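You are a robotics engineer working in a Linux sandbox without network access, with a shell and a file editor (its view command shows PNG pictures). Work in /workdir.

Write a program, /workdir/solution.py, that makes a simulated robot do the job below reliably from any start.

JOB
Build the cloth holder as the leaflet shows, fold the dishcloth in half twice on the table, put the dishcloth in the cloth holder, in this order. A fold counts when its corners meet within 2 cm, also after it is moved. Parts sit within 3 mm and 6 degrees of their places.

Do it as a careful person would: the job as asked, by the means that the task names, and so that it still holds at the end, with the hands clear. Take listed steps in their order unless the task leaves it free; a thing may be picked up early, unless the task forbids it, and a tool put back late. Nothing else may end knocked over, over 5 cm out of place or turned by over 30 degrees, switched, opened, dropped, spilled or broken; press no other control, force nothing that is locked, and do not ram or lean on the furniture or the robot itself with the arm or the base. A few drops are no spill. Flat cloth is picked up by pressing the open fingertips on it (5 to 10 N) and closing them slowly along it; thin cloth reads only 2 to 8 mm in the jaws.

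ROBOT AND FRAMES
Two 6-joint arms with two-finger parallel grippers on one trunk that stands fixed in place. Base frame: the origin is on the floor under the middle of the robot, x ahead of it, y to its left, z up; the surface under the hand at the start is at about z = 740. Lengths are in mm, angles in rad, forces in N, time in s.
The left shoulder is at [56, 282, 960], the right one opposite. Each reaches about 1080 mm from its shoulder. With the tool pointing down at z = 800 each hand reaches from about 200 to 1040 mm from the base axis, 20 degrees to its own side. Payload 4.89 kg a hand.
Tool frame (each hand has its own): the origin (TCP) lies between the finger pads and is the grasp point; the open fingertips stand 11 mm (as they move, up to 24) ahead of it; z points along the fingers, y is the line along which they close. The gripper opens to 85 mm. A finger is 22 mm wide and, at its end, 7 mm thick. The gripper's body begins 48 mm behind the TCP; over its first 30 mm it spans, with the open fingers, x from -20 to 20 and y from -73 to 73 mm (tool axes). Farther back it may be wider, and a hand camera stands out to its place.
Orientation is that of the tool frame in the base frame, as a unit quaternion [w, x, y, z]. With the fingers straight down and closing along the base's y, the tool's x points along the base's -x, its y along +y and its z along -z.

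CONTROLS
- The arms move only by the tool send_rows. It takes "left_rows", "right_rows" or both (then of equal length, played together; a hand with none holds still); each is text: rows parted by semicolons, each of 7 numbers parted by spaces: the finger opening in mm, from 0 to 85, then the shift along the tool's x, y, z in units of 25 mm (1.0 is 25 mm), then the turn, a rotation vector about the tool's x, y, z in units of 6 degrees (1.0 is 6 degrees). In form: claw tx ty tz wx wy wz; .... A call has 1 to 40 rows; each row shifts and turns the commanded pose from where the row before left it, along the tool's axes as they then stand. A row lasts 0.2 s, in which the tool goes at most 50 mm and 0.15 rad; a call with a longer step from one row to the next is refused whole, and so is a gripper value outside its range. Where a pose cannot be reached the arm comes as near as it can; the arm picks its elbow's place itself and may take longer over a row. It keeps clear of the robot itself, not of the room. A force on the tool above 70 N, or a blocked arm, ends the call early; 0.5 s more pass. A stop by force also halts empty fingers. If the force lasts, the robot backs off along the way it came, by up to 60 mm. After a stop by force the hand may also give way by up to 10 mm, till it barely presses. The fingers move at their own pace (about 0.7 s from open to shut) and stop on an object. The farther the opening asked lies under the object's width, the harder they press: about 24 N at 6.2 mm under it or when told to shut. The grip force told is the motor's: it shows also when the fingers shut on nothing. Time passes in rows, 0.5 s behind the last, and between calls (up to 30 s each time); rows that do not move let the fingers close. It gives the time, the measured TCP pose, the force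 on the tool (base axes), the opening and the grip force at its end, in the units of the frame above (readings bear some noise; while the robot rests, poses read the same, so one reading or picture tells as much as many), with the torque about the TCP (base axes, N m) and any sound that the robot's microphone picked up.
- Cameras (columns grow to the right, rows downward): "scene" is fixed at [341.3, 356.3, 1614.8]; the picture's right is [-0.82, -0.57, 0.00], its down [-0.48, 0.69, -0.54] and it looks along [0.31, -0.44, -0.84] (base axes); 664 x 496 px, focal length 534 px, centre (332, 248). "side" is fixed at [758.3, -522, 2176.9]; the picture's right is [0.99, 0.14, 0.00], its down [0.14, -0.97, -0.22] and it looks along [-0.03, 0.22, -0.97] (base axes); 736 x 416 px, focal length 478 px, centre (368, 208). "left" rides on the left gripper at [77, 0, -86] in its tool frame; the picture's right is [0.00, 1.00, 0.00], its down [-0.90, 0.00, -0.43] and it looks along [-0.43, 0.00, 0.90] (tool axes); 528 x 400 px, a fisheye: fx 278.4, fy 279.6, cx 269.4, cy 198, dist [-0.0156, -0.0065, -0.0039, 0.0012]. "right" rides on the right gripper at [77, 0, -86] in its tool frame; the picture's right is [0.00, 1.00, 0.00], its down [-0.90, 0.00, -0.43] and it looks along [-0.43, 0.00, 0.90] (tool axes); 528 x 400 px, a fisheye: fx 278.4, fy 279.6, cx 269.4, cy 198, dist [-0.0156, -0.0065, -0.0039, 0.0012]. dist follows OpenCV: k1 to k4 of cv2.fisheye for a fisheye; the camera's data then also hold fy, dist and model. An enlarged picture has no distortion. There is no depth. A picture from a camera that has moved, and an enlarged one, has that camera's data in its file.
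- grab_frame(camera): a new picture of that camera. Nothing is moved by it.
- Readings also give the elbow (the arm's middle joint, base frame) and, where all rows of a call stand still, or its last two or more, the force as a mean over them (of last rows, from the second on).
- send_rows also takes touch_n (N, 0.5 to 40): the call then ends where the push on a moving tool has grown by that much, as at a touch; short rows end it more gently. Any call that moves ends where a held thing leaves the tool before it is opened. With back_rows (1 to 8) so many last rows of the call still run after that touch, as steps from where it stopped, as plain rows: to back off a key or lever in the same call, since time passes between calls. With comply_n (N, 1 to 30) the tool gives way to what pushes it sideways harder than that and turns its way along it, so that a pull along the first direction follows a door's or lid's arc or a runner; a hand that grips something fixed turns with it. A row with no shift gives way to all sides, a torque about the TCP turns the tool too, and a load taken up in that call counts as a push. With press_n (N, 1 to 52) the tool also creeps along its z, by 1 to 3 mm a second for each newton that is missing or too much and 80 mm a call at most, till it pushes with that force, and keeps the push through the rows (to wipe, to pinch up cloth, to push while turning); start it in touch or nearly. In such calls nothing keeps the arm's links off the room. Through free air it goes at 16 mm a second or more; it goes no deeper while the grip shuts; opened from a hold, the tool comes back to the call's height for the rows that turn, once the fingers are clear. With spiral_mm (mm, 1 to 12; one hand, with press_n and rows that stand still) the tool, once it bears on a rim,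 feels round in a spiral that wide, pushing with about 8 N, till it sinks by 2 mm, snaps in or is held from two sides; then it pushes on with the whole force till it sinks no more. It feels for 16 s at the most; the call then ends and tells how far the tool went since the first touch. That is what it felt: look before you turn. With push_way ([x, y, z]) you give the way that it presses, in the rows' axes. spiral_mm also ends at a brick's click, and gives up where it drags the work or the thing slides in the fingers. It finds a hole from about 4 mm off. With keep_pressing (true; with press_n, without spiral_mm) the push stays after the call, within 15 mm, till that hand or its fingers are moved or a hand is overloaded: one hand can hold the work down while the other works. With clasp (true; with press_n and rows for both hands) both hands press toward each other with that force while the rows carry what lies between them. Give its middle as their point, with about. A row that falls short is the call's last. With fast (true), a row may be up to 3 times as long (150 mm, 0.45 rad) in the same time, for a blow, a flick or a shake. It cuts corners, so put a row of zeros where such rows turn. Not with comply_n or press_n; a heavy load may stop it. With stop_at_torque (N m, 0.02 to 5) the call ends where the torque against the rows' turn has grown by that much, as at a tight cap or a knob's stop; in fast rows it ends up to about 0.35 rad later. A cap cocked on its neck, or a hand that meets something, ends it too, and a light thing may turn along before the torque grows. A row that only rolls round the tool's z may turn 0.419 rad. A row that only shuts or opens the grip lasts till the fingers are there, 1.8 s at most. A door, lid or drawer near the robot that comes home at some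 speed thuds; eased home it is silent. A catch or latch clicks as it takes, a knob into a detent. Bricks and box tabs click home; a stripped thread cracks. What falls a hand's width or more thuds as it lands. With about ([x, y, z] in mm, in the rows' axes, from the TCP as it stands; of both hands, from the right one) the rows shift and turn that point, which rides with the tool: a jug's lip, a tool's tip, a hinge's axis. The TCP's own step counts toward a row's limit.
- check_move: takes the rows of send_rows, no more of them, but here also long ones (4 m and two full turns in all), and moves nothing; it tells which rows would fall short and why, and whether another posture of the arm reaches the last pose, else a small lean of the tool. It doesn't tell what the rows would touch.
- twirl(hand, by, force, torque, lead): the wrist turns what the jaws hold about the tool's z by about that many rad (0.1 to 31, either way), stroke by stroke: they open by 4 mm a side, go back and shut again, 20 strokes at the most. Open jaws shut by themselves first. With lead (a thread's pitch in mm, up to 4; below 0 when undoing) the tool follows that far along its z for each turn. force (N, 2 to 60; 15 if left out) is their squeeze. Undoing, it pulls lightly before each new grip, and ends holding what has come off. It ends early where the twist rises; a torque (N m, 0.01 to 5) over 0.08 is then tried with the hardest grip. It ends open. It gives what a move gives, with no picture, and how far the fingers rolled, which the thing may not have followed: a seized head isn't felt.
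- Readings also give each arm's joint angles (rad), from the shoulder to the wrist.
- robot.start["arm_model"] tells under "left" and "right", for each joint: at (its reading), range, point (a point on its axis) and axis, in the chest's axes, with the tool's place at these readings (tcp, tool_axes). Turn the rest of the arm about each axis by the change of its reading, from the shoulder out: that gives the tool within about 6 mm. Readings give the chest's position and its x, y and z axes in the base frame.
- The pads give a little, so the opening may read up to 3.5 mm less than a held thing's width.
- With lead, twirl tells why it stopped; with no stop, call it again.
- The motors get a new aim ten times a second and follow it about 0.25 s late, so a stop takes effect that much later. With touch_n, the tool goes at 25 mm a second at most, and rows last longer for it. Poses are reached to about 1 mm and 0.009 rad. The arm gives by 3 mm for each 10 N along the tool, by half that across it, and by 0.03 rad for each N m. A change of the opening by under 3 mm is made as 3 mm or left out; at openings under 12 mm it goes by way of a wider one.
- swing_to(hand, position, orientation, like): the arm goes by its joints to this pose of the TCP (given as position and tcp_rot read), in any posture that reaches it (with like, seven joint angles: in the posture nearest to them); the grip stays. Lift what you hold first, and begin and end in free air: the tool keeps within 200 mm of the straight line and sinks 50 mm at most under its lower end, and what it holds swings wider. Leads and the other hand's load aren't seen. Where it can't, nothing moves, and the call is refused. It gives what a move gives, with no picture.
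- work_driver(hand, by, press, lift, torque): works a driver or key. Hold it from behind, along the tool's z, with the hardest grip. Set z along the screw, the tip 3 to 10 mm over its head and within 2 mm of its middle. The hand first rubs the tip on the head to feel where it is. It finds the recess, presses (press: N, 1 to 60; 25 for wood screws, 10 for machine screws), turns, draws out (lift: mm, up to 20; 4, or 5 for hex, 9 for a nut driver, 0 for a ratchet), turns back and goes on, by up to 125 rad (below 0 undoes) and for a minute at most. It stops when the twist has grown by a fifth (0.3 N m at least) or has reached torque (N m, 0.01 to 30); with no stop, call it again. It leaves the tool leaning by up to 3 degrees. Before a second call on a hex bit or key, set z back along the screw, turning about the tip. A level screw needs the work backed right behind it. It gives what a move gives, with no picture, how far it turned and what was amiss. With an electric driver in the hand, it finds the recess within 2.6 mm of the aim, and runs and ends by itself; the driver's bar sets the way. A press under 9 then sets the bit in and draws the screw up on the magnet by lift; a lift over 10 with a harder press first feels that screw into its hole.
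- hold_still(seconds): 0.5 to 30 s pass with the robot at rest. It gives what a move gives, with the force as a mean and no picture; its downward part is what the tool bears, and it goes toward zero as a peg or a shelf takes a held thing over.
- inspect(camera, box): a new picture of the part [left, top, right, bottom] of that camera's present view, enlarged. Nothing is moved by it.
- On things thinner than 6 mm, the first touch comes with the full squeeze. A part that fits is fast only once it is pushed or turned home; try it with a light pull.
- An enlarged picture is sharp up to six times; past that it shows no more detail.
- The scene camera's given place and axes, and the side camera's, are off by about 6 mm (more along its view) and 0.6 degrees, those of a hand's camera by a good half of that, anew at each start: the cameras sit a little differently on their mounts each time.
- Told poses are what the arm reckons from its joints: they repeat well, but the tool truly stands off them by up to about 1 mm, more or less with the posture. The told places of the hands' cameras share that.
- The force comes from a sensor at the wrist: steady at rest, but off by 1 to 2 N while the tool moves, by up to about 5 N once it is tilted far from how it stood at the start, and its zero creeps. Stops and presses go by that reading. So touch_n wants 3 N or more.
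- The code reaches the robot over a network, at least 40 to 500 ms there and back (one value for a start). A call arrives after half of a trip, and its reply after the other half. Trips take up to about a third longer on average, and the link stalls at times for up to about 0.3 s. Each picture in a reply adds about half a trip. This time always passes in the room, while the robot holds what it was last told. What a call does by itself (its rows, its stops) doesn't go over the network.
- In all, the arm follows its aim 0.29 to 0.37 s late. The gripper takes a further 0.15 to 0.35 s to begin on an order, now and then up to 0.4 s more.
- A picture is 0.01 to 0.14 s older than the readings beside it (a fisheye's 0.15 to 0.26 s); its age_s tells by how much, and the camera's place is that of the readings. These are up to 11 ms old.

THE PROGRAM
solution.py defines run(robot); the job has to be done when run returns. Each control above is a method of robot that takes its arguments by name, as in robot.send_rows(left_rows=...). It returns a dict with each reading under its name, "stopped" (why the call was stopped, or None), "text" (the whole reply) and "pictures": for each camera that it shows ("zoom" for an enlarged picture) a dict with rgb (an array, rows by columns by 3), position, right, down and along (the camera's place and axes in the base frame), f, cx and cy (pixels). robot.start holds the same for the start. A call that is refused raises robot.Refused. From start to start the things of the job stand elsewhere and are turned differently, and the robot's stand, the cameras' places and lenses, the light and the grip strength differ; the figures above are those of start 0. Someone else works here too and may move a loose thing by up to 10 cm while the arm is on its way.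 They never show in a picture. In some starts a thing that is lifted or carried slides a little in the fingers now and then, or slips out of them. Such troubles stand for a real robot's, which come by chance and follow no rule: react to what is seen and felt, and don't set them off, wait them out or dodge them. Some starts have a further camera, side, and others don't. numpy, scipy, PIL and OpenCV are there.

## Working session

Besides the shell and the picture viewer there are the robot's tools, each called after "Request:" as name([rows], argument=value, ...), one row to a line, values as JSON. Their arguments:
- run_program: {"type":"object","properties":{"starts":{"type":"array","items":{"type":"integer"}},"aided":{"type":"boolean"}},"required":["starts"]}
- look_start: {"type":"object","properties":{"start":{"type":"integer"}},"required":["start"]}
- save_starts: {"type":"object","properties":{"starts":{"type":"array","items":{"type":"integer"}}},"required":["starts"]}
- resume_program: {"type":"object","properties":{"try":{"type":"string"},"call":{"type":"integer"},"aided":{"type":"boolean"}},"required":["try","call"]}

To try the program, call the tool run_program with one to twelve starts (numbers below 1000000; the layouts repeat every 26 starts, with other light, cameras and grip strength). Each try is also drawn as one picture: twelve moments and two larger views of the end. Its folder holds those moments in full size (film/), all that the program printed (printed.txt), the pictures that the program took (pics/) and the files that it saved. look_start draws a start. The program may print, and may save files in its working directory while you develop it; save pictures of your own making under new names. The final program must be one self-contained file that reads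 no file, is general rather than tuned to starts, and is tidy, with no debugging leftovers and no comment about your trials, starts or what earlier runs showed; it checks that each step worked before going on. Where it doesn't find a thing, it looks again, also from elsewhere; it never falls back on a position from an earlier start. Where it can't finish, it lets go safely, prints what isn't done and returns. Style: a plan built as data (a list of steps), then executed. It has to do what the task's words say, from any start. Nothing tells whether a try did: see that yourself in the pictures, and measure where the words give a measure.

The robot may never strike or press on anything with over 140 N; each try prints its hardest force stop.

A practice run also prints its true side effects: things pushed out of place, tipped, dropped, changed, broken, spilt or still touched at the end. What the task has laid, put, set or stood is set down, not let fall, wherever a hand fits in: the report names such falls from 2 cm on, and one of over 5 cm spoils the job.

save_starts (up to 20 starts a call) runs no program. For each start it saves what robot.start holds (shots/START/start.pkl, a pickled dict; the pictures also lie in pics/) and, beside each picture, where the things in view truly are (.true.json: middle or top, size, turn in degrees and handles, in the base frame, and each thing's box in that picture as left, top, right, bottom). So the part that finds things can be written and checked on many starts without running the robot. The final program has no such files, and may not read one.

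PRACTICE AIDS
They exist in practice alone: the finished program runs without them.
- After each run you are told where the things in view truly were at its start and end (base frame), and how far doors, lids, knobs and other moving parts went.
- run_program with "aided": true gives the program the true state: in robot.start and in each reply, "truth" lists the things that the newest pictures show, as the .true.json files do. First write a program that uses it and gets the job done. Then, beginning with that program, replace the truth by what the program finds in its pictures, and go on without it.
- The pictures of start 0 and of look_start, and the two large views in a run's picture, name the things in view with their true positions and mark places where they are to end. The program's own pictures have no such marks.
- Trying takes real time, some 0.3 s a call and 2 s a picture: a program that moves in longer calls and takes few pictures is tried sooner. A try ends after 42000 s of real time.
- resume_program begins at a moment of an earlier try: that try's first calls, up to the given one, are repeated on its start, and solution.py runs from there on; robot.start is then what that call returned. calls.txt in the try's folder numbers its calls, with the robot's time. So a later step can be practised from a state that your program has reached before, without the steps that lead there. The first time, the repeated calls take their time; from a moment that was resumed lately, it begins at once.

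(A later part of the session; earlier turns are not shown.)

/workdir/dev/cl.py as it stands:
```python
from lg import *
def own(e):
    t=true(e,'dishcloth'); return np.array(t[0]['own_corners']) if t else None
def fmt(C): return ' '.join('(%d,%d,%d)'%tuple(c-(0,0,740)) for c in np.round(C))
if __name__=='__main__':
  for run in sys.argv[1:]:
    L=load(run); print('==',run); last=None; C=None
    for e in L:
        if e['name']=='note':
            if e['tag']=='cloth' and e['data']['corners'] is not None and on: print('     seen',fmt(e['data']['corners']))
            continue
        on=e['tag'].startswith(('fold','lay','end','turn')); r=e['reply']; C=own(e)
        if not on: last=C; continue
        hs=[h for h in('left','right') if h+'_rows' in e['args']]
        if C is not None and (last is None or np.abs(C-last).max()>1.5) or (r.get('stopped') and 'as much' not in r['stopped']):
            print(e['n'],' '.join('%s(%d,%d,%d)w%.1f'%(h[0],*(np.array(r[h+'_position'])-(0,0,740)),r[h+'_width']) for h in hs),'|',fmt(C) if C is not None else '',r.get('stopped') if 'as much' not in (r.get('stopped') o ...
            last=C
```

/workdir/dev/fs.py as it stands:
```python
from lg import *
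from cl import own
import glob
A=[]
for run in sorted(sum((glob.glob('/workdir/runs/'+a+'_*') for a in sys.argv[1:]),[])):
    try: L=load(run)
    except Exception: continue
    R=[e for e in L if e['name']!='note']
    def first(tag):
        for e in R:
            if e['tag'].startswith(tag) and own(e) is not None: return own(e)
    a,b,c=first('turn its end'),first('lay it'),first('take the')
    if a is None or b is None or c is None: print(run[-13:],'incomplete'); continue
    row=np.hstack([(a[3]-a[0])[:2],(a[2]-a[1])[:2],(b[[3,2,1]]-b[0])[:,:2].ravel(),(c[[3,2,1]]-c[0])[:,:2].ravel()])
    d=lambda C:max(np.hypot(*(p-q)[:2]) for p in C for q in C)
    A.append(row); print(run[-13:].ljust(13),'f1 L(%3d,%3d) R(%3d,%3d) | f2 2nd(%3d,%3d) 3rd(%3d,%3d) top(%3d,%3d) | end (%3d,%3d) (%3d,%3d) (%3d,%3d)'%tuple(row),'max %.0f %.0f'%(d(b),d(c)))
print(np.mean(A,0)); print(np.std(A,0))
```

Request:
run_program(starts=[1000,1001,1002,1003,1004,1005,1006,1007,1008,1009,1010,1011], aided=true)

```text
start 1000: the program ran to its end; ended at 384 s after 149 calls; force stops 0; side effects: none; picture: runs/069_start1000/film.png
truly, at the start (base frame, mm): cloth holder middle [681.0, 98.0, 754.0], turned -103.0 degrees; corner post middle [605.0, -355.0, 784.0], turned -90.0 degrees; corner post middle [665.0, -355.0, 784.0], turned -90.0 degrees; corner post middle [725.0, -355.0, 784.0], turned -90.0 degrees; corner post middle [785.0, -355.0, 784.0], turned -90.0 degrees; holder rail middle [667.0, -594.0, 752.0], turned 110.0 degrees; holder rail middle [695.0, -470.0, 757.0], turned -90.0 degrees; holder rail middle [695.0, -415.0, 757.0], turned -90.0 degrees; dishcloth middle [706.0, -130.0, 747.0], its own corners [[556.0, 19.0, 781.0], [549.0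, -272.0, 745.0], [853.0, -280.0, 743.0], [839.0, 22.0, 743.0]], 100% lying open; table top [895.0, -140.0, 740.0], turned 90.0 degrees; cloth holder top [681.0, 98.0, 754.0], turned -103.0 degrees; rail board middle [695.0, -440.0, 750.0], turned -90.0 degrees
truly, at the end (base frame, mm): cloth holder middle [654.0, 193.0, 754.0], turned -88.0 degrees; corner post middle [605.0, -355.0, 784.0], turned -90.0 degrees; corner post middle [665.0, -355.0, 784.0], turned -90.0 degrees; corner post middle [725.0, -355.0, 784.0], turned -90.0 degrees; corner post middle [785.0, -355.0, 784.0], turned -90.0 degrees; holder rail middle [667.0, -594.0, 752.0], turned 110.0 degrees; holder rail middle [695.0, -470.0, 757.0], turned -90.0 degrees; holder rail middle [695.0, -415.0, 757.0], turned -90.0 degrees; dishcloth middle [652.0, 182.0, 772.0], its own corners [[574.0, 137.0, 757.0], [578.0, 127.0, 774.0], [563.0, 131.0, 764.0], [565.0, 134.0, 759.0]], 25% lying open; table top [895.0, -140.0, 740.0], turned 90.0 degrees; cloth holder top [654.0, 193.0, 754.0], turned -88.0 degrees; rail board middle [695.0, -440.0, 750.0], turned -90.0 degrees; red t-shirt middle [795.0, 567.0, 742.0], its own corners (two of the hem, then the upper outer ends) [[628.0, 335.0, 742.0], [961.0, 335.0, 742.0], [1047.0, 681.0, 743.0], [542.0, 681.0, 743.0]], the middle of its top edge [795.0, 769.0, 742.0], 100% lying open
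wall 845

start 1001: the program ran to its end; ended at 374 s after 156 calls; force stops 0; side effects: none; picture: runs/069_start1001/film.png
truly, at the start (base frame, mm): cloth holder middle [835.0, 134.0, 754.0], turned -100.0 degrees; corner post middle [705.0, -305.0, 784.0], turned -90.0 degrees; corner post middle [765.0, -305.0, 784.0], turned -90.0 degrees; corner post middle [825.0, -305.0, 784.0], turned -90.0 degrees; corner post middle [885.0, -305.0, 784.0], turned -90.0 degrees; holder rail middle [783.0, -560.0, 747.0], turned 80.0 degrees; holder rail middle [728.0, -423.0, 757.0], turned -100.0 degrees; holder rail middle [795.0, -365.0, 757.0], turned -90.0 degrees; dishcloth middle [806.0, -80.0, 748.0], its own corners [[669.0, 80.0, 743.0], [649.0, -222.0, 745.0], [953.0, -230.0, 743.0], [953.0, 61.0, 756.0]], 100% lying open; table top [995.0, -90.0, 740.0], turned 90.0 degrees; cloth holder top [835.0, 134.0, 754.0], turned -100.0 degrees; rail board middle [795.0, -390.0, 750.0], turned -90.0 degrees; red t-shirt middle [895.0, 616.0, 742.0], its own corners (two of the hem, then the upper outer ends) [[728.0, 385.0, 742.0], [1061.0, 385.0, 742.0], [1147.0, 731.0, 743.0], [643.0, 731.0, 743.0]], the middle of its top edge [895.0, 819.0, 742.0], 100% lying open
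truly, at the end (base frame, mm): cloth holder middle [744.0, 226.0, 754.0], turned -89.0 degrees; corner post middle [705.0, -305.0, 784.0], turned -90.0 degrees; corner post middle [765.0, -305.0, 784.0], turned -90.0 degrees; corner post middle [825.0, -305.0, 784.0], turned -90.0 degrees; corner post middle [885.0, -305.0, 784.0], turned -90.0 degrees; holder rail middle [783.0, -560.0, 747.0], turned 80.0 degrees; holder rail middle [728.0, -423.0, 757.0], turned -100.0 degrees; holder rail middle [795.0, -365.0, 757.0], turned -90.0 degrees; dishcloth middle [748.0, 218.0, 772.0], its own corners [[674.0, 171.0, 757.0], [672.0, 161.0, 779.0], [664.0, 157.0, 768.0], [676.0, 155.0, 761.0]], 26% lying open; table top [995.0, -90.0, 740.0], turned 90.0 degrees; cloth holder top [744.0, 226.0, 754.0], turned -89.0 degrees
calibrate the right camera: the views of the base do not agree
wall 794

start 1002: the program ran to its end; ended at 359 s after 142 calls; force stops 0; side effects: none; picture: runs/069_start1002/film.png
truly, at the start (base frame, mm): cloth holder middle [607.0, 98.0, 754.0], turned -84.0 degrees; corner post middle [555.0, -405.0, 784.0], turned -90.0 degrees; corner post middle [615.0, -405.0, 784.0], turned -90.0 degrees; corner post middle [675.0, -405.0, 784.0], turned -90.0 degrees; corner post middle [735.0, -405.0, 784.0], turned -90.0 degrees; holder rail middle [635.0, -653.0, 752.0], turned -114.0 degrees; holder rail middle [645.0, -520.0, 757.0], turned -90.0 degrees; holder rail middle [645.0, -465.0, 757.0], turned -90.0 degrees; dishcloth middle [655.0, -179.0, 743.0], its own corners [[502.0, -25.0, 757.0], [497.0, -321.0, 745.0], [800.0, -332.0, 743.0], [803.0, -30.0, 743.0]], 100% lying open; table top [845.0, -190.0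, 740.0], turned 90.0 degrees; cloth holder top [607.0, 98.0, 754.0], turned -84.0 degrees; rail board middle [645.0, -490.0, 750.0], turned -90.0 degrees
truly, at the end (base frame, mm): cloth holder middle [610.0, 140.0, 754.0], turned -88.0 degrees; corner post middle [555.0, -405.0, 784.0], turned -90.0 degrees; corner post middle [615.0, -405.0, 784.0], turned -90.0 degrees; corner post middle [675.0, -405.0, 784.0], turned -90.0 degrees; corner post middle [735.0, -405.0, 784.0], turned -90.0 degrees; holder rail middle [635.0, -653.0, 752.0], turned -114.0 degrees; holder rail middle [645.0, -520.0, 757.0], turned -90.0 degrees; holder rail middle [645.0, -465.0, 757.0], turned -90.0 degrees; dishcloth middle [611.0, 133.0, 771.0], its own corners [[529.0, 83.0, 757.0], [536.0, 73.0, 773.0], [522.0, 74.0, 767.0], [527.0, 80.0, 762.0]], 26% lying open; table top [845.0, -190.0, 740.0], turned 90.0 degrees; cloth holder top [610.0, 140.0, 754.0], turned -88.0 degrees; rail board middle [645.0, -490.0, 750.0], turned -90.0 degrees; red t-shirt middle [744.0, 518.0, 742.0], its own corners (two of the hem, then the upper outer ends) [[577.0, 291.0, 742.0], [905.0, 284.0, 742.0], [997.0, 631.0, 742.0], [493.0, 631.0, 742.0]], the middle of its top edge [745.0, 719.0, 742.0], 100% lying open
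wall 794

start 1003: the program ran to its end; ended at 368 s after 128 calls; force stops 0; side effects: none; picture: runs/069_start1003/film.png
truly, at the start (base frame, mm): cloth holder middle [780.0, 251.0, 754.0], turned -94.0 degrees; corner post middle [655.0, -305.0, 784.0], turned -90.0 degrees; corner post middle [715.0, -305.0, 784.0], turned -90.0 degrees; corner post middle [775.0, -305.0, 784.0], turned -90.0 degrees; corner post middle [835.0, -305.0, 784.0], turned -90.0 degrees; holder rail middle [688.0, -530.0, 747.0], turned -99.0 degrees; holder rail middle [745.0, -420.0, 757.0], turned -90.0 degrees; holder rail middle [779.0, -357.0, 757.0], turned -97.0 degrees; dishcloth middle [756.0, -81.0, 743.0], its own corners [[601.0, 78.0, 743.0], [598.0, -224.0, 745.0], [902.0, -233.0, 743.0], [904.0, 69.0, 743.0]], 100% lying open; table top [945.0, -90.0, 740.0], turned 90.0 degrees; cloth holder top [780.0, 251.0, 754.0], turned -94.0 degrees; rail board middle [745.0, -390.0, 750.0], turned -90.0 degrees
truly, at the end (base frame, mm): cloth holder middle [698.0, 237.0, 754.0], turned -89.0 degrees; corner post middle [655.0, -305.0, 784.0], turned -90.0 degrees; corner post middle [715.0, -305.0, 784.0], turned -90.0 degrees; corner post middle [775.0, -305.0, 784.0], turned -90.0 degrees; corner post middle [835.0, -305.0, 784.0], turned -90.0 degrees; holder rail middle [688.0, -530.0, 747.0], turned -99.0 degrees; holder rail middle [745.0, -420.0, 757.0], turned -90.0 degrees; holder rail middle [779.0, -357.0, 757.0], turned -97.0 degrees; dishcloth middle [702.0, 228.0, 771.0], its own corners [[630.0, 168.0, 757.0], [629.0, 169.0, 778.0], [618.0, 171.0, 763.0], [623.0, 164.0, 762.0]], 26% lying open; table top [945.0, -90.0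, 740.0], turned 90.0 degrees; cloth holder top [698.0, 237.0, 754.0], turned -89.0 degrees
wall 756

start 1004: the program ran to its end; ended at 327 s after 123 calls; force stops 0; side effects: none; picture: runs/069_start1004/film.png
truly, at the start (base frame, mm): cloth holder middle [649.0, 183.0, 754.0], turned -103.0 degrees; corner post middle [555.0, -355.0, 784.0], turned -90.0 degrees; corner post middle [615.0, -355.0, 784.0], turned -90.0 degrees; corner post middle [675.0, -355.0, 784.0], turned -90.0 degrees; corner post middle [735.0, -355.0, 784.0], turned -90.0 degrees; holder rail middle [604.0, -611.0, 754.0], turned -11.0 degrees; holder rail middle [591.0, -457.0, 757.0], turned 89.0 degrees; holder rail middle [645.0, -415.0, 757.0], turned -90.0 degrees; dishcloth middle [656.0, -131.0, 743.0], its own corners [[501.0, 27.0, 743.0], [498.0, -275.0, 745.0], [802.0, -283.0, 743.0], [804.0, 19.0, 743.0]], 100% lying open; table top [845.0, -140.0, 740.0], turned 90.0 degrees; cloth holder top [649.0, 183.0, 754.0], turned -103.0 degrees; rail board middle [645.0, -440.0, 750.0], turned -90.0 degrees; red t-shirt middle [745.0, 566.0, 742.0], its own corners (two of the hem, then the upper outer ends) [[578.0, 335.0, 742.0], [911.0, 335.0, 742.0], [997.0, 681.0, 743.0], [493.0, 681.0, 743.0]], the middle of its top edge [745.0, 769.0, 742.0], 100% lying open; cloth holder leaflet middle [1001.0, -161.0, 873.0], turned -78.0 degrees
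truly, at the end (base frame, mm): cloth holder middle [606.0, 190.0, 754.0], turned -92.0 degrees; corner post middle [555.0, -355.0, 784.0], turned -90.0 degrees; corner post middle [615.0, -355.0, 784.0], turned -90.0 degrees; corner post middle [675.0, -355.0, 784.0], turned -90.0 degrees; corner post middle [735.0, -355.0, 784.0], turned -90.0 degrees; holder rail middle [604.0, -611.0, 754.0], turned -11.0 degrees; holder rail middle [591.0, -457.0, 757.0], turned 89.0 degrees; holder rail middle [645.0, -415.0, 757.0], turned -90.0 degrees; dishcloth middle [604.0, 182.0, 772.0], its own corners [[524.0, 143.0, 757.0], [525.0, 130.0, 776.0], [513.0, 132.0, 765.0], [519.0, 133.0, 760.0]], 25% lying open; table top [845.0, -140.0, 740.0], turned 90.0 degrees; cloth holder top [606.0, 190.0, 754.0], turned -92.0 degrees; rail board middle [645.0, -440.0, 750.0], turned -90.0 degrees; red t-shirt middle [745.0, 566.0, 742.0], its own corners (two of the hem, then the upper outer ends) [[578.0, 335.0, 742.0], [911.0, 335.0, 742.0], [997.0, 681.0, 743.0], [493.0, 681.0, 743.0]], the middle of its top edge [745.0, 769.0, 742.0], 100% lying open
wall 671

start 1005: the program ran to its end; ended at 320 s after 136 calls; force stops 0; side effects: none; picture: runs/069_start1005/film.png
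truly, at the start (base frame, mm): cloth holder middle [869.0, 203.0, 754.0], turned -94.0 degrees; corner post middle [712.0, -346.0, 784.0], turned -95.0 degrees; corner post middle [772.0, -352.0, 784.0], turned -95.0 degrees; corner post middle [832.0, -357.0, 784.0], turned -95.0 degrees; corner post middle [891.0, -362.0, 784.0], turned -95.0 degrees; holder rail middle [737.0, -608.0, 753.0], turned -140.0 degrees; holder rail middle [792.0, -469.0, 757.0], turned -95.0 degrees; holder rail middle [796.0, -414.0, 757.0], turned -95.0 degrees; dishcloth middle [806.0, -131.0, 743.0], its own corners [[651.0, 27.0, 743.0], [648.0, -275.0, 745.0], [952.0, -283.0, 743.0], [954.0, 19.0, 743.0]], 100% lying open; table top [995.0, -140.0, 740.0], turned 90.0 degrees; cloth holder top [869.0, 203.0, 754.0], turned -94.0 degrees; rail board middle [794.0, -439.0, 750.0], turned -95.0 degrees
truly, at the end (base frame, mm): cloth holder middle [750.0, 190.0, 754.0], turned -89.0 degrees; corner post middle [712.0, -346.0, 784.0], turned -95.0 degrees; corner post middle [772.0, -352.0, 784.0], turned -95.0 degrees; corner post middle [832.0, -357.0, 784.0], turned -95.0 degrees; corner post middle [891.0, -362.0, 784.0], turned -95.0 degrees; holder rail middle [737.0, -608.0, 753.0], turned -140.0 degrees; holder rail middle [792.0, -469.0, 757.0], turned -95.0 degrees; holder rail middle [796.0, -414.0, 757.0], turned -95.0 degrees; dishcloth middle [750.0, 183.0, 771.0], its own corners [[684.0, 117.0, 757.0], [674.0, 125.0, 772.0], [668.0, 120.0, 765.0], [671.0, 122.0, 760.0]], 25% lying open; table top [995.0, -140.0, 740.0], turned 90.0 degrees; cloth holder top [750.0, 190.0, 754.0], turned -89.0 degrees
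wall 684

start 1006: the program ran to its end; ended at 374 s after 136 calls; force stops 0; side effects: none; picture: runs/069_start1006/film.png
truly, at the start (base frame, mm): cloth holder middle [639.0, 103.0, 755.0], turned -107.0 degrees; corner post middle [555.0, -405.0, 784.0], turned -90.0 degrees; corner post middle [615.0, -405.0, 784.0], turned -90.0 degrees; corner post middle [675.0, -405.0, 784.0], turned -90.0 degrees; corner post middle [735.0, -405.0, 784.0], turned -90.0 degrees; holder rail middle [634.0, -672.0, 747.0], turned -57.0 degrees; holder rail middle [645.0, -520.0, 757.0], turned -90.0 degrees; holder rail middle [645.0, -465.0, 757.0], turned -90.0 degrees; dishcloth middle [657.0, -180.0, 743.0], its own corners [[506.0, -21.0, 743.0], [499.0, -323.0, 745.0], [801.0, -332.0, 743.0], [804.0, -30.0, 743.0]], 100% lying open; table top [845.0, -190.0, 740.0], turned 90.0 degrees; cloth holder top [639.0, 103.0, 755.0], turned -107.0 degrees; rail board middle [645.0, -490.0, 750.0], turned -90.0 degrees
truly, at the end (base frame, mm): cloth holder middle [608.0, 141.0, 754.0], turned -90.0 degrees; corner post middle [555.0, -405.0, 784.0], turned -90.0 degrees; corner post middle [615.0, -405.0, 784.0], turned -90.0 degrees; corner post middle [675.0, -405.0, 784.0], turned -90.0 degrees; corner post middle [735.0, -405.0, 784.0], turned -90.0 degrees; holder rail middle [634.0, -672.0, 747.0], turned -57.0 degrees; holder rail middle [645.0, -520.0, 757.0], turned -90.0 degrees; holder rail middle [645.0, -465.0, 757.0], turned -90.0 degrees; dishcloth middle [604.0, 133.0, 771.0], its own corners [[519.0, 92.0, 757.0], [526.0, 81.0, 773.0], [512.0, 85.0, 765.0], [515.0, 91.0, 762.0]], 25% lying open; table top [845.0, -190.0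, 740.0], turned 90.0 degrees; cloth holder top [608.0, 141.0, 754.0], turned -90.0 degrees; rail board middle [645.0, -490.0, 750.0], turned -90.0 degrees; red t-shirt middle [745.0, 516.0, 742.0], its own corners (two of the hem, then the upper outer ends) [[578.0, 285.0, 742.0], [911.0, 285.0, 742.0], [997.0, 631.0, 743.0], [493.0, 631.0, 743.0]], the middle of its top edge [745.0, 719.0, 742.0], 100% lying open
wall 766

start 1007: the program ran to its end; ended at 357 s after 146 calls; force stops 0; side effects: none; picture: runs/069_start1007/film.png
truly, at the start (base frame, mm): cloth holder middle [827.0, 192.0, 754.0], turned -56.0 degrees; corner post middle [687.0, -307.0, 784.0], turned -95.0 degrees; corner post middle [747.0, -313.0, 784.0], turned -95.0 degrees; corner post middle [807.0, -318.0, 784.0], turned -95.0 degrees; corner post middle [867.0, -323.0, 784.0], turned -95.0 degrees; holder rail middle [729.0, -557.0, 753.0], turned -123.0 degrees; holder rail middle [767.0, -430.0, 757.0], turned -95.0 degrees; holder rail middle [647.0, -262.0, 756.0], turned 2.0 degrees; dishcloth middle [805.0, -80.0, 745.0], its own corners [[657.0, 80.0, 743.0], [655.0, -219.0, 759.0], [952.0, -231.0, 743.0], [947.0, 72.0, 743.0]], 100% lying open; table top [995.0, -90.0, 740.0], turned 90.0 degrees; cloth holder top [827.0, 192.0, 754.0], turned -56.0 degrees; rail board middle [770.0, -400.0, 750.0], turned -95.0 degrees
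truly, at the end (base frame, mm): cloth holder middle [750.0, 238.0, 754.0], turned -88.0 degrees; corner post middle [687.0, -307.0, 784.0], turned -95.0 degrees; corner post middle [747.0, -313.0, 784.0], turned -95.0 degrees; corner post middle [807.0, -318.0, 784.0], turned -95.0 degrees; corner post middle [867.0, -323.0, 784.0], turned -95.0 degrees; holder rail middle [729.0, -557.0, 753.0], turned -123.0 degrees; holder rail middle [767.0, -430.0, 757.0], turned -95.0 degrees; holder rail middle [626.0, -269.0, 754.0], turned 43.0 degrees; dishcloth middle [749.0, 228.0, 771.0], its own corners [[677.0, 180.0, 757.0], [680.0, 170.0, 775.0], [667.0, 168.0, 765.0], [665.0, 171.0, 760.0]], 26% lying open; table top [995.0, -90.0, 740.0], turned 90.0 degrees; cloth holder top [750.0, 238.0, 754.0], turned -88.0 degrees
wall 883

start 1008: the program ran to its end; ended at 320 s after 131 calls; force stops 0; side effects: none; picture: runs/069_start1008/film.png
truly, at the start (base frame, mm): cloth holder middle [634.0, 328.0, 754.0], turned -85.0 degrees; corner post middle [496.0, -204.0, 784.0], turned -93.0 degrees; corner post middle [556.0, -207.0, 784.0], turned -93.0 degrees; corner post middle [616.0, -210.0, 784.0], turned -93.0 degrees; corner post middle [676.0, -212.0, 784.0], turned -93.0 degrees; holder rail middle [563.0, -402.0, 757.0], turned -89.0 degrees; holder rail middle [581.0, -323.0, 757.0], turned -93.0 degrees; holder rail middle [499.0, -269.0, 757.0], turned 94.0 degrees; dishcloth middle [606.0, 19.0, 743.0], its own corners [[451.0, 177.0, 743.0], [448.0, -125.0, 745.0], [752.0, -133.0, 743.0], [754.0, 169.0, 743.0]], 100% lying open; table top [795.0, 10.0, 740.0], turned 90.0 degrees; cloth holder top [634.0, 328.0,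 754.0], turned -85.0 degrees; rail board middle [582.0, -293.0, 750.0], turned -93.0 degrees; cloth holder leaflet middle [894.0, 41.0, 873.0], turned -94.0 degrees; red t-shirt middle [695.0, 716.0, 742.0], its own corners (two of the hem, then the upper outer ends) [[528.0, 485.0, 742.0], [861.0, 485.0, 742.0], [947.0, 831.0, 743.0], [443.0, 831.0, 743.0]], the middle of its top edge [695.0, 919.0, 742.0], 100% lying open
truly, at the end (base frame, mm): cloth holder middle [606.0, 340.0, 754.0], turned -90.0 degrees; corner post middle [496.0, -204.0, 784.0], turned -93.0 degrees; corner post middle [556.0, -207.0, 784.0], turned -93.0 degrees; corner post middle [616.0, -210.0, 784.0], turned -93.0 degrees; corner post middle [676.0, -212.0, 784.0], turned -93.0 degrees; holder rail middle [563.0, -402.0, 757.0], turned -89.0 degrees; holder rail middle [581.0, -323.0, 757.0], turned -93.0 degrees; holder rail middle [499.0, -269.0, 757.0], turned 94.0 degrees; dishcloth middle [605.0, 335.0, 771.0], its own corners [[523.0, 285.0, 757.0], [529.0, 276.0, 773.0], [515.0, 281.0, 767.0], [521.0, 284.0, 762.0]], 26% lying open; table top [795.0, 10.0, 740.0], turned 90.0 degrees; cloth holder top [606.0, 340.0, 754.0], turned -90.0 degrees; red t-shirt middle [695.0, 716.0, 742.0], its own corners (two of the hem, then the upper outer ends) [[528.0, 485.0, 742.0], [861.0, 485.0, 742.0], [947.0, 831.0, 743.0], [443.0, 831.0, 743.0]], the middle of its top edge [695.0, 919.0, 742.0], 100% lying open
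wall 655

start 1009: the program ran to its end; ended at 383 s after 141 calls; force stops 0; side effects: none; picture: runs/069_start1009/film.png
truly, at the start (base frame, mm): cloth holder middle [696.0, 200.0, 754.0], turned -66.0 degrees; corner post middle [605.0, -205.0, 784.0], turned -90.0 degrees; corner post middle [665.0, -205.0, 784.0], turned -90.0 degrees; corner post middle [725.0, -205.0, 784.0], turned -90.0 degrees; corner post middle [785.0, -205.0, 784.0], turned -90.0 degrees; holder rail middle [695.0, -375.0, 757.0], turned -90.0 degrees; holder rail middle [695.0, -320.0, 757.0], turned -90.0 degrees; holder rail middle [543.0, -283.0, 747.0], turned -1.0 degrees; dishcloth middle [706.0, 20.0, 749.0], its own corners [[553.0, 174.0, 748.0], [548.0, -118.0, 745.0], [850.0, -131.0, 743.0], [852.0, 162.0, 779.0]], 100% lying open; table top [895.0, 10.0, 740.0], turned 90.0 degrees; cloth holder top [696.0, 200.0, 754.0], turned -66.0 degrees; rail board middle [695.0, -290.0, 750.0], turned -90.0 degrees
truly, at the end (base frame, mm): cloth holder middle [641.0, 340.0, 754.0], turned -92.0 degrees; corner post middle [605.0, -205.0, 784.0], turned -90.0 degrees; corner post middle [665.0, -205.0, 784.0], turned -90.0 degrees; corner post middle [725.0, -205.0, 784.0], turned -90.0 degrees; corner post middle [785.0, -205.0, 784.0], turned -90.0 degrees; holder rail middle [695.0, -375.0, 757.0], turned -90.0 degrees; holder rail middle [695.0, -320.0, 757.0], turned -90.0 degrees; holder rail middle [543.0, -283.0, 747.0], turned -1.0 degrees; dishcloth middle [642.0, 334.0, 770.0], its own corners [[562.0, 282.0, 757.0], [565.0, 278.0, 774.0], [553.0, 279.0, 767.0], [556.0, 281.0, 762.0]], 26% lying open; table top [895.0, 10.0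, 740.0], turned 90.0 degrees; cloth holder top [641.0, 340.0, 754.0], turned -92.0 degrees; red t-shirt middle [795.0, 716.0, 742.0], its own corners (two of the hem, then the upper outer ends) [[628.0, 485.0, 742.0], [961.0, 485.0, 742.0], [1047.0, 831.0, 743.0], [543.0, 831.0, 743.0]], the middle of its top edge [795.0, 919.0, 742.0], 100% lying open
wall 793

start 1010: the program ran to its end; ended at 309 s after 134 calls; force stops 0; side effects: none; picture: runs/069_start1010/film.png
truly, at the start (base frame, mm): cloth holder middle [775.0, 301.0, 754.0], turned -87.0 degrees; corner post middle [705.0, -255.0, 784.0], turned -90.0 degrees; corner post middle [765.0, -255.0, 784.0], turned -90.0 degrees; corner post middle [825.0, -255.0, 784.0], turned -90.0 degrees; corner post middle [885.0, -255.0, 784.0], turned -90.0 degrees; holder rail middle [743.0, -509.0, 754.0], turned 173.0 degrees; holder rail middle [795.0, -370.0, 757.0], turned -90.0 degrees; holder rail middle [795.0, -315.0, 757.0], turned -90.0 degrees; dishcloth middle [806.0, -31.0, 743.0], its own corners [[651.0, 127.0, 743.0], [648.0, -175.0, 745.0], [952.0, -183.0, 743.0], [954.0, 119.0, 743.0]], 100% lying open; table top [995.0, -40.0, 740.0], turned 90.0 degrees; cloth holder top [775.0, 301.0, 754.0], turned -87.0 degrees; rail board middle [795.0, -340.0, 750.0], turned -90.0 degrees
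truly, at the end (base frame, mm): cloth holder middle [754.0, 288.0, 754.0], turned -91.0 degrees; corner post middle [705.0, -255.0, 784.0], turned -90.0 degrees; corner post middle [765.0, -255.0, 784.0], turned -90.0 degrees; corner post middle [825.0, -255.0, 784.0], turned -90.0 degrees; corner post middle [885.0, -255.0, 784.0], turned -90.0 degrees; holder rail middle [743.0, -509.0, 754.0], turned 173.0 degrees; holder rail middle [795.0, -370.0, 757.0], turned -90.0 degrees; holder rail middle [795.0, -315.0, 757.0], turned -90.0 degrees; dishcloth middle [756.0, 280.0, 771.0], its own corners [[686.0, 219.0, 757.0], [679.0, 225.0, 774.0], [673.0, 219.0, 767.0], [672.0, 222.0, 762.0]], 25% lying open; table top [995.0, -40.0, 740.0], turned 90.0 degrees; cloth holder top [754.0, 288.0, 754.0], turned -91.0 degrees
wall 617

start 1011: the program ran to its end; ended at 409 s after 139 calls; force stops 0; side effects: none; picture: runs/069_start1011/film.png
truly, at the start (base frame, mm): cloth holder middle [680.0, 167.0, 754.0], turned -72.0 degrees; corner post middle [555.0, -255.0, 784.0], turned -90.0 degrees; corner post middle [615.0, -255.0, 784.0], turned -90.0 degrees; corner post middle [675.0, -255.0, 784.0], turned -90.0 degrees; corner post middle [735.0, -255.0, 784.0], turned -90.0 degrees; holder rail middle [584.0, -484.0, 747.0], turned -89.0 degrees; holder rail middle [645.0, -370.0, 757.0], turned -90.0 degrees; holder rail middle [645.0, -315.0, 757.0], turned -90.0 degrees; dishcloth middle [656.0, -30.0, 748.0], its own corners [[508.0, 126.0, 743.0], [498.0, -170.0, 745.0], [800.0, -181.0, 743.0], [799.0, 114.0, 775.0]], 100% lying open; table top [845.0, -40.0, 740.0], turned 90.0 degrees; cloth holder top [680.0, 167.0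, 754.0], turned -72.0 degrees; rail board middle [645.0, -340.0, 750.0], turned -90.0 degrees
truly, at the end (base frame, mm): cloth holder middle [612.0, 284.0, 754.0], turned -92.0 degrees; corner post middle [555.0, -255.0, 784.0], turned -90.0 degrees; corner post middle [615.0, -255.0, 784.0], turned -90.0 degrees; corner post middle [675.0, -255.0, 784.0], turned -90.0 degrees; corner post middle [735.0, -255.0, 784.0], turned -90.0 degrees; holder rail middle [584.0, -484.0, 747.0], turned -89.0 degrees; holder rail middle [645.0, -370.0, 757.0], turned -90.0 degrees; holder rail middle [645.0, -315.0, 757.0], turned -90.0 degrees; dishcloth middle [610.0, 281.0, 771.0], its own corners [[530.0, 245.0, 757.0], [532.0, 225.0, 771.0], [518.0, 233.0, 763.0], [522.0, 235.0, 758.0]], 24% lying open; table top [845.0, -40.0, 740.0], turned 90.0 degrees; cloth holder top [612.0, 284.0, 754.0], turned -92.0 degrees; red t-shirt middle [745.0, 666.0, 742.0], its own corners (two of the hem, then the upper outer ends) [[578.0, 435.0, 742.0], [911.0, 435.0, 742.0], [997.0, 781.0, 743.0], [493.0, 781.0, 743.0]], the middle of its top edge [745.0, 869.0, 742.0], 100% lying open
wall 871
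```

```bash
cd /workdir/dev; python fs.py 069; for s in 1011 1001 1007; do python cl.py 069_start$s | cut -c1-140 | head -30; done
```

```text
069_start1000 f1 L( -2, -3) R( -1,  8) | f2 2nd(  3, -3) 3rd(  2, -7) top( 18, -6) | end ( -9, -3) (-11, -6) (  4,-10) max 19 16
069_start1001 f1 L(  6,  3) R( -4, 12) | f2 2nd( -4,  7) 3rd(-13,  7) top( -4, 17) | end (  2,-16) (-10,-14) ( -2,-10) max 17 17
069_start1002 f1 L( -1, -5) R(  4,  7) | f2 2nd(  5, -1) 3rd(  3, -7) top( 17, -1) | end ( -2, -3) ( -7, -9) (  7,-10) max 17 14
069_start1003 f1 L(  0, -1) R( -1, 12) | f2 2nd( -1, -1) 3rd( -7,  5) top(  6, 11) | end ( -7, -4) (-12,  3) ( -1,  1) max 14 12
069_start1004 f1 L( -8, -8) R( -3, 12) | f2 2nd(  4,-10) 3rd(  1,-10) top( 15, -7) | end ( -5,-10) (-11,-11) (  1,-13) max 17 16
069_start1005 f1 L(  7,  2) R( -6, 15) | f2 2nd( -2,  7) 3rd( -5,  7) top(  4, 14) | end (-13,  5) (-16,  3) (-10,  8) max 15 16
069_start1006 f1 L(  0, -4) R(  5, 10) | f2 2nd(  5, -1) 3rd(  3, -8) top( 18, -7) | end ( -4, -1) ( -7, -7) (  7,-11) max 19 15
069_start1007 f1 L( -5, -1) R(-10, 12) | f2 2nd( -2, -6) 3rd(  2, -9) top( 14, -5) | end (-12, -9) (-10,-12) (  3,-10) max 16 16
069_start1008 f1 L(  2, -2) R(  3, 11) | f2 2nd(  2,  1) 3rd(  0, -2) top( 14, -2) | end ( -2, -1) ( -8, -4) (  6, -9) max 14 15
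069_start1009 f1 L(  2,  1) R( -2, 13) | f2 2nd( -1,  1) 3rd( -2,  0) top( 11,  2) | end ( -6, -1) ( -9, -3) (  3, -4) max 13 12
069_start1010 f1 L(  5,  3) R( -9, 14) | f2 2nd( -4,  4) 3rd( -2,  4) top(  8, 11) | end (-14,  3) (-13,  0) ( -7,  6) max 14 14
069_start1011 f1 L(-10,-10) R(  2,  8) | f2 2nd(  4,-11) 3rd(  2,-13) top( 18,-18) | end ( -8,-10) (-12,-12) (  2,-20) max 25 20
[ -0.3  -2.1  -1.8  11.2   0.8  -1.1  -1.3  -2.8  11.6   0.8  -6.7  -4.2 -10.5  -6.    1.1  -6.8]
[ 5.1  4.   4.7  2.4  3.3  5.6  4.7  6.9  6.6 10.1  4.6  5.8  2.5  5.6  5.1  7.8]
== 069_start1011
     seen (496,125,5) (499,-173,5) (807,-171,5) (782,134,5)
51 l(518,100,28)w19.7 r(522,-147,27)w20.4 | (501,125,3) (499,-171,3) (802,-173,3) (782,129,3) 
52 l(470,88,28)w19.7 r(472,-169,27)w20.4 | (453,113,3) (449,-192,3) (752,-199,3) (756,103,3) 
53 l(470,88,148)w19.7 | (452,109,3) (448,-192,3) (752,-200,3) (756,102,3) 
54 r(471,-170,148)w20.4 | (452,109,3) (450,-192,5) (752,-200,3) (756,102,3) 
     seen (447,108,5) (449,-195,5) (757,-199,5) (756,106,5)
61 l(739,81,27)w7.7 r(737,-173,27)w7.2 | (475,113,3) (468,-190,5) (740,-190,3) (743,99,2) 
62 l(484,86,40)w6.7 r(507,-152,38)w4.1 | (472,117,3) (469,-185,5) (522,-170,19) (503,103,19) 
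63 l(484,86,40)w29.5 r(507,-153,38)w30.0 | (472,117,3) (468,-185,5) (526,-161,31) (483,106,37) 
64 l(430,85,103)w29.5 r(454,-153,103)w30.0 | (472,117,3) (468,-185,5) (470,-177,15) (462,107,13) 
     seen (459,111,14) (470,-178,14) (625,-194,14) (613,114,14)
71 r(598,-40,19)w80.9 | (743,41,3) (450,25,5) (458,24,15) (733,49,13) 
72 r(597,-41,147)w80.4 | (745,40,3) (450,25,5) (458,24,15) (735,48,13) 
     seen (457,24,14) (450,-131,14) (751,-102,14) (739,53,14)
     seen (457,24,14) (449,-131,14) (751,-102,14) (739,53,14)
80 r(583,-51,22)w70.8 | (729,45,3) (426,25,5) (435,25,15) (719,54,13) 
     seen (434,26,14) (433,-131,14) (730,-96,14) (722,59,14)
89 l(436,-49,30)w4.8 | (728,46,3) (427,20,9) (435,24,17) (719,54,13) 
90 l(704,-21,48)w4.8 | (729,46,3) (707,40,46) (722,53,34) (719,54,13) 
91 l(704,-21,47)w14.9 | (729,46,3) (711,49,32) (725,54,26) (719,54,13) 
92 l(726,-21,39)w65.5 | (729,46,3) (711,54,23) (726,57,13) (720,55,8) 
     seen (568,33,25) (595,-109,25) (744,-92,25) (710,57,25)
97 r(655,-27,27)w80.9 | (729,46,3) (709,55,24) (725,57,13) (720,55,9) 
99 r(521,10,26)w80.9 | (468,97,3) (453,79,24) (456,96,14) (457,92,9) 
100 r(520,9,148)w80.4 | (467,97,3) (451,80,24) (455,97,13) (456,93,8) 
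     seen (448,80,25) (446,-61,25) (587,-66,25) (606,80,25)
104 r(522,8,28)w80.9 | (466,97,3) (453,80,23) (454,96,13) (456,92,8) 
106 r(520,9,27)w80.9 | (428,-44,2) (446,-60,23) (430,-57,13) (432,-55,8) 
107 r(521,8,149)w80.4 | (428,-44,2) (446,-62,22) (430,-57,13) (432,-55,8) 
== 069_start1001
     seen (648,77,5) (646,-221,5) (955,-231,5) (953,74,5)
65 r(671,-197,28)w19.6 | (650,76,3) (650,-219,3) (953,-228,3) (948,74,3) 
67 l(611,31,27)w19.6 r(611,-226,27)w19.6 | (590,56,2) (591,-248,3) (894,-251,3) (894,51,3) 
68 l(611,32,148)w19.6 | (590,53,3) (590,-249,3) (894,-251,3) (893,51,3) 
69 r(611,-227,148)w19.6 | (590,53,3) (592,-248,5) (894,-251,3) (893,51,3) 
     seen (588,53,5) (588,-250,5) (896,-257,5) (897,51,5)
80 l(877,27,26)w4.5 r(876,-233,27)w4.5 | (608,55,3) (608,-248,5) (878,-250,3) (878,48,7) 
81 l(623,31,37)w3.8 r(645,-207,38)w3.8 | (602,54,3) (612,-247,5) (659,-225,20) (634,52,24) 
82 l(623,31,37)w30.4 r(645,-207,38)w30.4 | (602,54,3) (613,-247,5) (629,-229,46) (615,54,30) 
83 l(571,31,104)w30.4 r(593,-207,104)w30.4 | (602,54,3) (613,-247,5) (609,-235,16) (608,57,13) 
     seen (608,57,14) (608,-236,14) (759,-256,14) (757,55,14)
90 r(748,-98,20)w79.1 | (884,1,3) (593,-44,5) (604,-38,14) (887,-5,13) 
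91 r(747,-97,69)w78.8 | (885,1,3) (592,-44,5) (603,-38,15) (888,-5,13) stopped in row 3 (right hand): the held thing left the tool; the comm
     seen (604,-38,14) (604,-192,14) (903,-156,14) (890,-6,14)
     seen (604,-38,14) (603,-192,14) (902,-155,14) (891,-5,14)
99 r(755,-115,22)w70.3 | (887,-2,3) (591,-45,5) (602,-40,15) (889,-8,13) 
100 r(734,-106,23)w70.7 | (871,2,3) (570,-39,5) (581,-33,14) (873,-5,13) 
101 r(734,-106,147)w70.0 | (870,4,3) (570,-39,5) (581,-32,14) (873,-3,13) 
     seen (581,-32,14) (586,-186,14) (878,-154,14) (875,-3,14)
108 r(587,-107,30)w4.9 | (870,4,3) (572,-44,12) (582,-34,15) (873,-3,13) 
109 r(854,-83,48)w4.5 | (870,4,3) (864,-21,45) (870,-9,43) (873,-3,12) 
110 r(854,-83,48)w14.3 | (870,4,3) (867,-18,39) (875,-6,36) (873,-3,11) 
111 r(877,-83,39)w65.5 | (870,4,3) (872,-11,21) (881,-3,13) (873,-2,8) 
     seen (721,-18,25) (736,-161,25) (892,-159,25) (873,-11,25)
117 r(673,-46,27)w81.2 | (759,-114,3) (742,-116,21) (752,-125,13) (753,-116,8) 
118 r(672,-45,147)w80.5 | (759,-115,3) (744,-115,21) (752,-125,13) (753,-116,8) 
     seen (605,25,25) (595,-123,25) (745,-117,25) (747,34,25)
124 r(670,-45,27)w80.8 | (612,-141,3) (609,-124,22) (599,-134,13) (608,-134,8) 
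     seen (588,22,25) (607,-127,25) (756,-110,25) (732,30,25)
== 069_start1007
     seen (656,80,5) (654,-222,5) (957,-227,5) (949,76,5)
58 r(676,-198,28)w20.3 | (659,79,2) (655,-217,9) (952,-229,3) (946,71,3) 
60 l(627,40,28)w19.5 r(626,-220,27)w20.3 | (606,63,2) (609,-235,11) (904,-251,3) (910,52,3) 
61 l(628,40,147)w19.5 | (606,60,3) (609,-236,11) (904,-251,3) (909,52,3) 
62 r(626,-220,148)w20.3 | (606,60,3) (607,-235,19) (904,-251,3) (909,52,3) 
     seen (603,59,5) (602,-243,5) (909,-250,5) (912,56,5)
71 l(891,31,27)w7.2 r(893,-225,27)w6.7 | (635,66,3) (624,-235,10) (896,-242,3) (895,48,2) 
72 l(639,37,36)w4.0 r(660,-201,36)w4.0 | (622,66,3) (630,-234,10) (675,-218,18) (654,58,19) 
73 l(638,37,36)w30.1 r(660,-201,36)w29.6 | (623,65,3) (629,-234,10) (691,-217,15) (641,47,35) 
74 l(587,36,104)w30.1 r(607,-200,104)w29.6 | (622,65,3) (628,-234,9) (618,-222,12) (617,64,13) 
     seen (613,69,14) (618,-222,14) (775,-240,14) (765,68,14)
81 r(747,-90,19)w80.3 | (884,-7,3) (594,-35,9) (605,-24,12) (881,-1,13) 
82 r(746,-89,148)w80.3 | (886,-7,3) (594,-35,9) (605,-24,12) (884,-2,13) 
     seen (604,-24,14) (596,-182,14) (899,-150,14) (888,2,14)
     seen (604,-24,14) (597,-182,14) (900,-150,14) (888,3,14)
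90 r(732,-155,23)w70.7 | (868,-48,3) (578,-78,9) (590,-67,12) (865,-42,13) 
     seen (589,-67,14) (581,-222,14) (885,-190,14) (869,-38,14)
98 r(587,-142,29)w4.5 | (868,-48,3) (582,-83,17) (589,-71,19) (865,-42,13) 
99 r(848,-116,47)w4.5 | (869,-48,3) (857,-56,36) (862,-44,34) (866,-42,15) 
100 r(848,-116,47)w15.7 | (869,-48,3) (857,-54,33) (863,-42,30) (866,-42,15) 
101 r(870,-117,39)w65.6 | (869,-47,3) (858,-48,22) (866,-40,15) (868,-41,10) 
     seen (715,-73,25) (745,-210,25) (893,-191,25) (859,-46,25)
105 r(803,-129,27)w80.8 | (869,-47,3) (856,-48,22) (866,-40,15) (868,-41,10) 
107 r(670,-39,26)w80.8 | (609,44,3) (604,31,21) (600,43,15) (603,46,11) 
     seen (602,33,25) (598,-111,25) (737,-112,25) (752,29,25)
112 r(672,-40,28)w80.8 | (608,44,3) (606,32,21) (599,43,15) (602,46,10) 
114 r(673,-39,27)w80.8 | (587,-102,3) (601,-105,21) (589,-111,15) (585,-107,11) 
115 r(674,-38,148)w80.3 | (587,-102,3) (601,-107,21) (589,-111,15) (585,-108,11) 
     seen (607,41,25) (601,-110,25) (742,-114,25) (751,22,25)
```

```bash
cd /workdir/dev; cat f11.py; ls ../runs | cut -c1-3 | uniq -c | tail -14; python f11.py 060 061 062 063 067 069
```

```text
from lg import *
from cl import own
X=[]
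for run in sorted(sum((glob.glob('/workdir/runs/'+a+'_*') for a in sys.argv[1:]),[])):
    try: L=load(run)
    except Exception: continue
    R=[e for e in L if e['name']!='note' and e['tag'].startswith('fold the')]
    i=[k for k,e in enumerate(R) if e['name']=='send_rows' and e['args'].get('press_n')==7]
    if not i or own(R[0]) is None: continue
    i=i[-1]; b,p,m,o,c=[own(R[k]) for k in range(i-1,i+4)]
    s=[e['data']['corners'] for e in L if e['name']=='note' and e['tag']=='cloth' and e['n']<R[i]['n']][-1]
    row=[]
    for h,n,f in (('left',0,3),('right',1,2)):
        P,A=pose(R[i],h); T0=P+24*A[:,2]; lean=np.degrees(np.arcsin(A[1,2])); P,A=pose(R[i+1],h); T=P+24*A[:,2]
        row+=[lean,R[i]['reply'][h+'_width'],(s-b)[n,0],(b[f]-T0)[0],(c-b)[n,0],(c-b)[n,1],(c[f]-T)[0],(c[f]-T)[1],(o[f]-T)[0],o[f,2]-740,(c[f]-c[n])[0],(c[f]-c[n])[1]]
    X.append(row); print(run[-13:],' | '.join(['ln%3.0f w%4.1f see%3.0f in%3.0f drag(%3.0f,%3.0f) flap(%3.0f,%3.0f) open(%3.0f,z%2.0f) res(%3.0f,%3.0f)']*2)%tuple(row))
print(np.mean(X,0)); print(np.std(X,0))
      4 056
     12 057
      1 058
      1 059
      1 060
      1 061
      4 062
      4 063
      1 064
      1 065
      1 066
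     12 067
      1 068
     12 069
062_start1003 ln -0 w 8.3 see -4 in 16 drag( 18,  1) flap(-36, 17) open(-23,z36) res(-10, -6) | ln -0 w 6.7 see -1 in 15 drag( 19,  1) flap(-56,-25) open( 23,z20) res( -4,  2)
062_start1004 ln -0 w 6.4 see -3 in 15 drag( 18,  1) flap(-34, 19) open(-22,z35) res( -7, -5) | ln  0 w 6.7 see -2 in 16 drag( 18,  0) flap(-58,-25) open( 24,z21) res( -6,  3)
062_start1008 ln -0 w 7.3 see -2 in 14 drag( 22,  1) flap(-25, 21) open(-20,z32) res( -1, -2) | ln -0 w 6.4 see  1 in 12 drag( -1,  5) flap(-75,-19) open( 15,z15) res( -2,  6)
062_start1011 ln -0 w 6.5 see -2 in 14 drag( 19, 10) flap( 42, 25) open(  3,z41) res( 69, -5) | ln -0 w 6.7 see -1 in 15 drag( 21, 10) flap( 21,-16) open( 21,z15) res( 70,  5)
063_start1003 ln  0 w 7.7 see -1 in 15 drag( 13,  1) flap(-34, 23) open(-24,z33) res(  1,  0) | ln  0 w 8.0 see -2 in 15 drag( 21,  0) flap(-53,-31) open( 19,z19) res( -5, 11)
063_start1004 ln -0 w 5.9 see -4 in 15 drag( 18,  8) flap(-36, 24) open(-18,z36) res( -8, -5) | ln -0 w 6.7 see -1 in 16 drag( 24,  9) flap(-51,-22) open(  6,z30) res( -5, 11)
063_start1008 ln  0 w 6.7 see -0 in 15 drag( 15,  1) flap(-32, 23) open(-22,z33) res(  2,  0) | ln -0 w 7.3 see -1 in 15 drag( 19,  0) flap(-53,-29) open( 11,z23) res( -1, 13)
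063_start1011 ln -0 w 6.5 see -3 in 14 drag( 16,  0) flap(-30, 19) open(-25,z31) res(  1, -1) | ln  0 w 6.7 see -1 in 13 drag( 22, -1) flap(-46,-30) open( 11,z24) res(  1, 16)
067_start1012 ln -0 w 7.2 see -1 in 14 drag( 16,  2) flap(-30, 25) open(-22,z31) res(  3,  2) | ln -0 w 6.5 see -3 in 16 drag( 18, -1) flap(-52,-27) open( 16,z21) res( -2, 13)
067_start1013 ln -0 w 4.4 see -3 in 14 drag( 17,  1) flap(-29, 22) open(-21,z32) res(  0,  0) | ln -0 w 6.8 see -1 in 15 drag( 20,  0) flap(-54,-31) open( 16,z23) res( -4, 11)
067_start1014 ln -0 w 4.1 see -1 in 14 drag( 15,  3) flap(-30, 24) open(-23,z31) res(  4,  0) | ln -0 w 6.5 see -3 in 17 drag( 19, -1) flap(-48,-32) open(-31,z49) res(  1, 10)
067_start1015 ln -0 w 6.9 see -2 in 15 drag( 14,  1) flap(-28, 24) open(-21,z32) res(  5,  3) | ln  0 w 6.3 see -1 in 16 drag( 19,  1) flap(-52,-27) open( 12,z23) res(  0, 13)
067_start1016 ln -0 w 7.6 see -3 in 13 drag( 19,  2) flap(-27, 20) open(-20,z31) res(  2,  0) | ln -0 w 6.8 see  0 in 13 drag( 20,  2) flap(-53,-27) open( 13,z23) res( -2, 12)
067_start1017 ln -0 w 6.5 see -1 in 13 drag( 17,  0) flap(-30, 23) open(-22,z32) res(  2,  2) | ln -0 w 7.2 see -2 in 15 drag( 23,  0) flap(-50,-30) open(-31,z48) res( -3, 11)
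067_start1018 ln  0 w 7.1 see -2 in 13 drag( 18,  1) flap(-28, 21) open(-21,z31) res(  2,  1) | ln  0 w 6.9 see -1 in 13 drag( 21,  0) flap(-53,-29) open( 14,z22) res( -4, 13)
067_start1021 ln  0 w 6.4 see -3 in 14 drag( 14,  0) flap(-28, 23) open(-21,z32) res(  4,  1) | ln  1 w 7.2 see -1 in 16 drag( 20, -2) flap(-51,-29) open( 14,z24) res(  0, 13)
067_start1022 ln  0 w 6.8 see -1 in 14 drag( 16,  0) flap(-29, 24) open(-22,z32) res(  4,  3) | ln -0 w 6.8 see -4 in 15 drag( 20,  1) flap(-53,-27) open( 11,z24) res( -4, 14)
067_start1023 ln  0 w 7.3 see -1 in 13 drag( 15, -1) flap(-30, 23) open(-22,z32) res(  2,  3) | ln -0 w 7.3 see -1 in 12 drag( 23, -1) flap(-53,-28) open( 10,z25) res( -5, 14)
069_start1000 ln -0 w 7.6 see -3 in 14 drag( 19,  2) flap(-30, 22) open(-22,z35) res( -2, -3) | ln  0 w 4.3 see -1 in 15 drag( 19,  2) flap(-53,-29) open( 10,z26) res( -1,  8)
069_start1001 ln -3 w 4.5 see -2 in 14 drag( 12,  1) flap(-29, 26) open(-22,z30) res(  6,  3) | ln  0 w 4.5 see -4 in 17 drag( 21,  1) flap(-50,-27) open(-30,z46) res( -4, 12)
069_start1002 ln -0 w 4.3 see -3 in 15 drag( 17,  2) flap(-31, 20) open(-23,z34) res( -1, -5) | ln -0 w 5.9 see  1 in 15 drag( 18,  0) flap(-50,-33) open( 14,z24) res(  4,  7)
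069_start1003 ln -1 w 7.7 see -1 in 15 drag( 16,  2) flap(-32, 23) open(-24,z34) res(  0, -1) | ln  0 w 6.7 see -2 in 15 drag( 19,  1) flap(-52,-28) open( 11,z24) res( -1, 12)
069_start1004 ln -1 w 7.6 see -3 in 16 drag( 15,  5) flap(-40, 20) open(  9,z29) res( -8, -8) | ln -0 w 7.3 see -3 in 17 drag( 23,  5) flap(-49,-25) open( 11,z22) res( -3, 12)
069_start1005 ln-14 w 7.9 see  0 in 14 drag( 15,  1) flap(-29, 27) open(-21,z32) res(  7,  2) | ln -0 w 7.9 see -2 in 15 drag( 22,  1) flap(-54,-26) open( 15,z21) res( -6, 15)
069_start1006 ln -0 w 7.6 see -4 in 13 drag( 19,  1) flap(-27, 21) open(-21,z30) res(  0, -4) | ln  0 w 4.3 see  0 in 13 drag( 19,  0) flap(-48,-29) open( 12,z25) res(  5, 10)
069_start1007 ln -9 w 7.2 see -3 in 18 drag( 16,  5) flap(-36, 27) open(-12,z35) res( -5, -1) | ln  0 w 6.7 see -5 in 11 drag( 21,  1) flap(-56,-20) open( 17,z15) res(-10, 12)
069_start1008 ln  0 w 5.9 see -0 in 14 drag( 18,  2) flap(-29, 21) open(-22,z32) res(  2, -2) | ln  0 w 6.4 see -1 in 14 drag( 19,  2) flap(-49,-29) open( 11,z24) res(  3, 11)
069_start1009 ln  0 w 6.8 see -1 in 13 drag( 17,  1) flap(-30, 23) open(-23,z33) res(  2,  1) | ln -0 w 6.8 see -3 in 14 drag( 21,  0) flap(-51,-27) open( 12,z24) res( -2, 13)
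069_start1010 ln  0 w 8.0 see -2 in 14 drag( 10,  0) flap(-33, 22) open(-23,z31) res(  5,  3) | ln  0 w 7.0 see -5 in 17 drag( 21,  0) flap(-54,-28) open(-31,z48) res( -9, 14)
069_start1011 ln  0 w 7.7 see -5 in 16 drag( 20,  8) flap(-36, 20) open(-15,z37) res(-10,-10) | ln  0 w 7.2 see -1 in 15 drag( 18,  7) flap(-51,-24) open(  5,z31) res(  2,  8)
[ -1.    6.7  -2.2  14.3  16.5   2.1 -28.5  22.4 -19.5  32.8   2.4  -1.1   0.    6.6  -1.7  14.7  19.6   1.4 -50.2 -27.    7.7  26.    0.1  10.8]
[ 3.   1.1  1.2  1.2  2.4  2.6 13.6  2.3  7.4  2.4 13.2  3.5  0.3  0.9  1.5  1.6  4.2  2.9 14.1  3.7 15.7  9.2 13.4  3.4]
```

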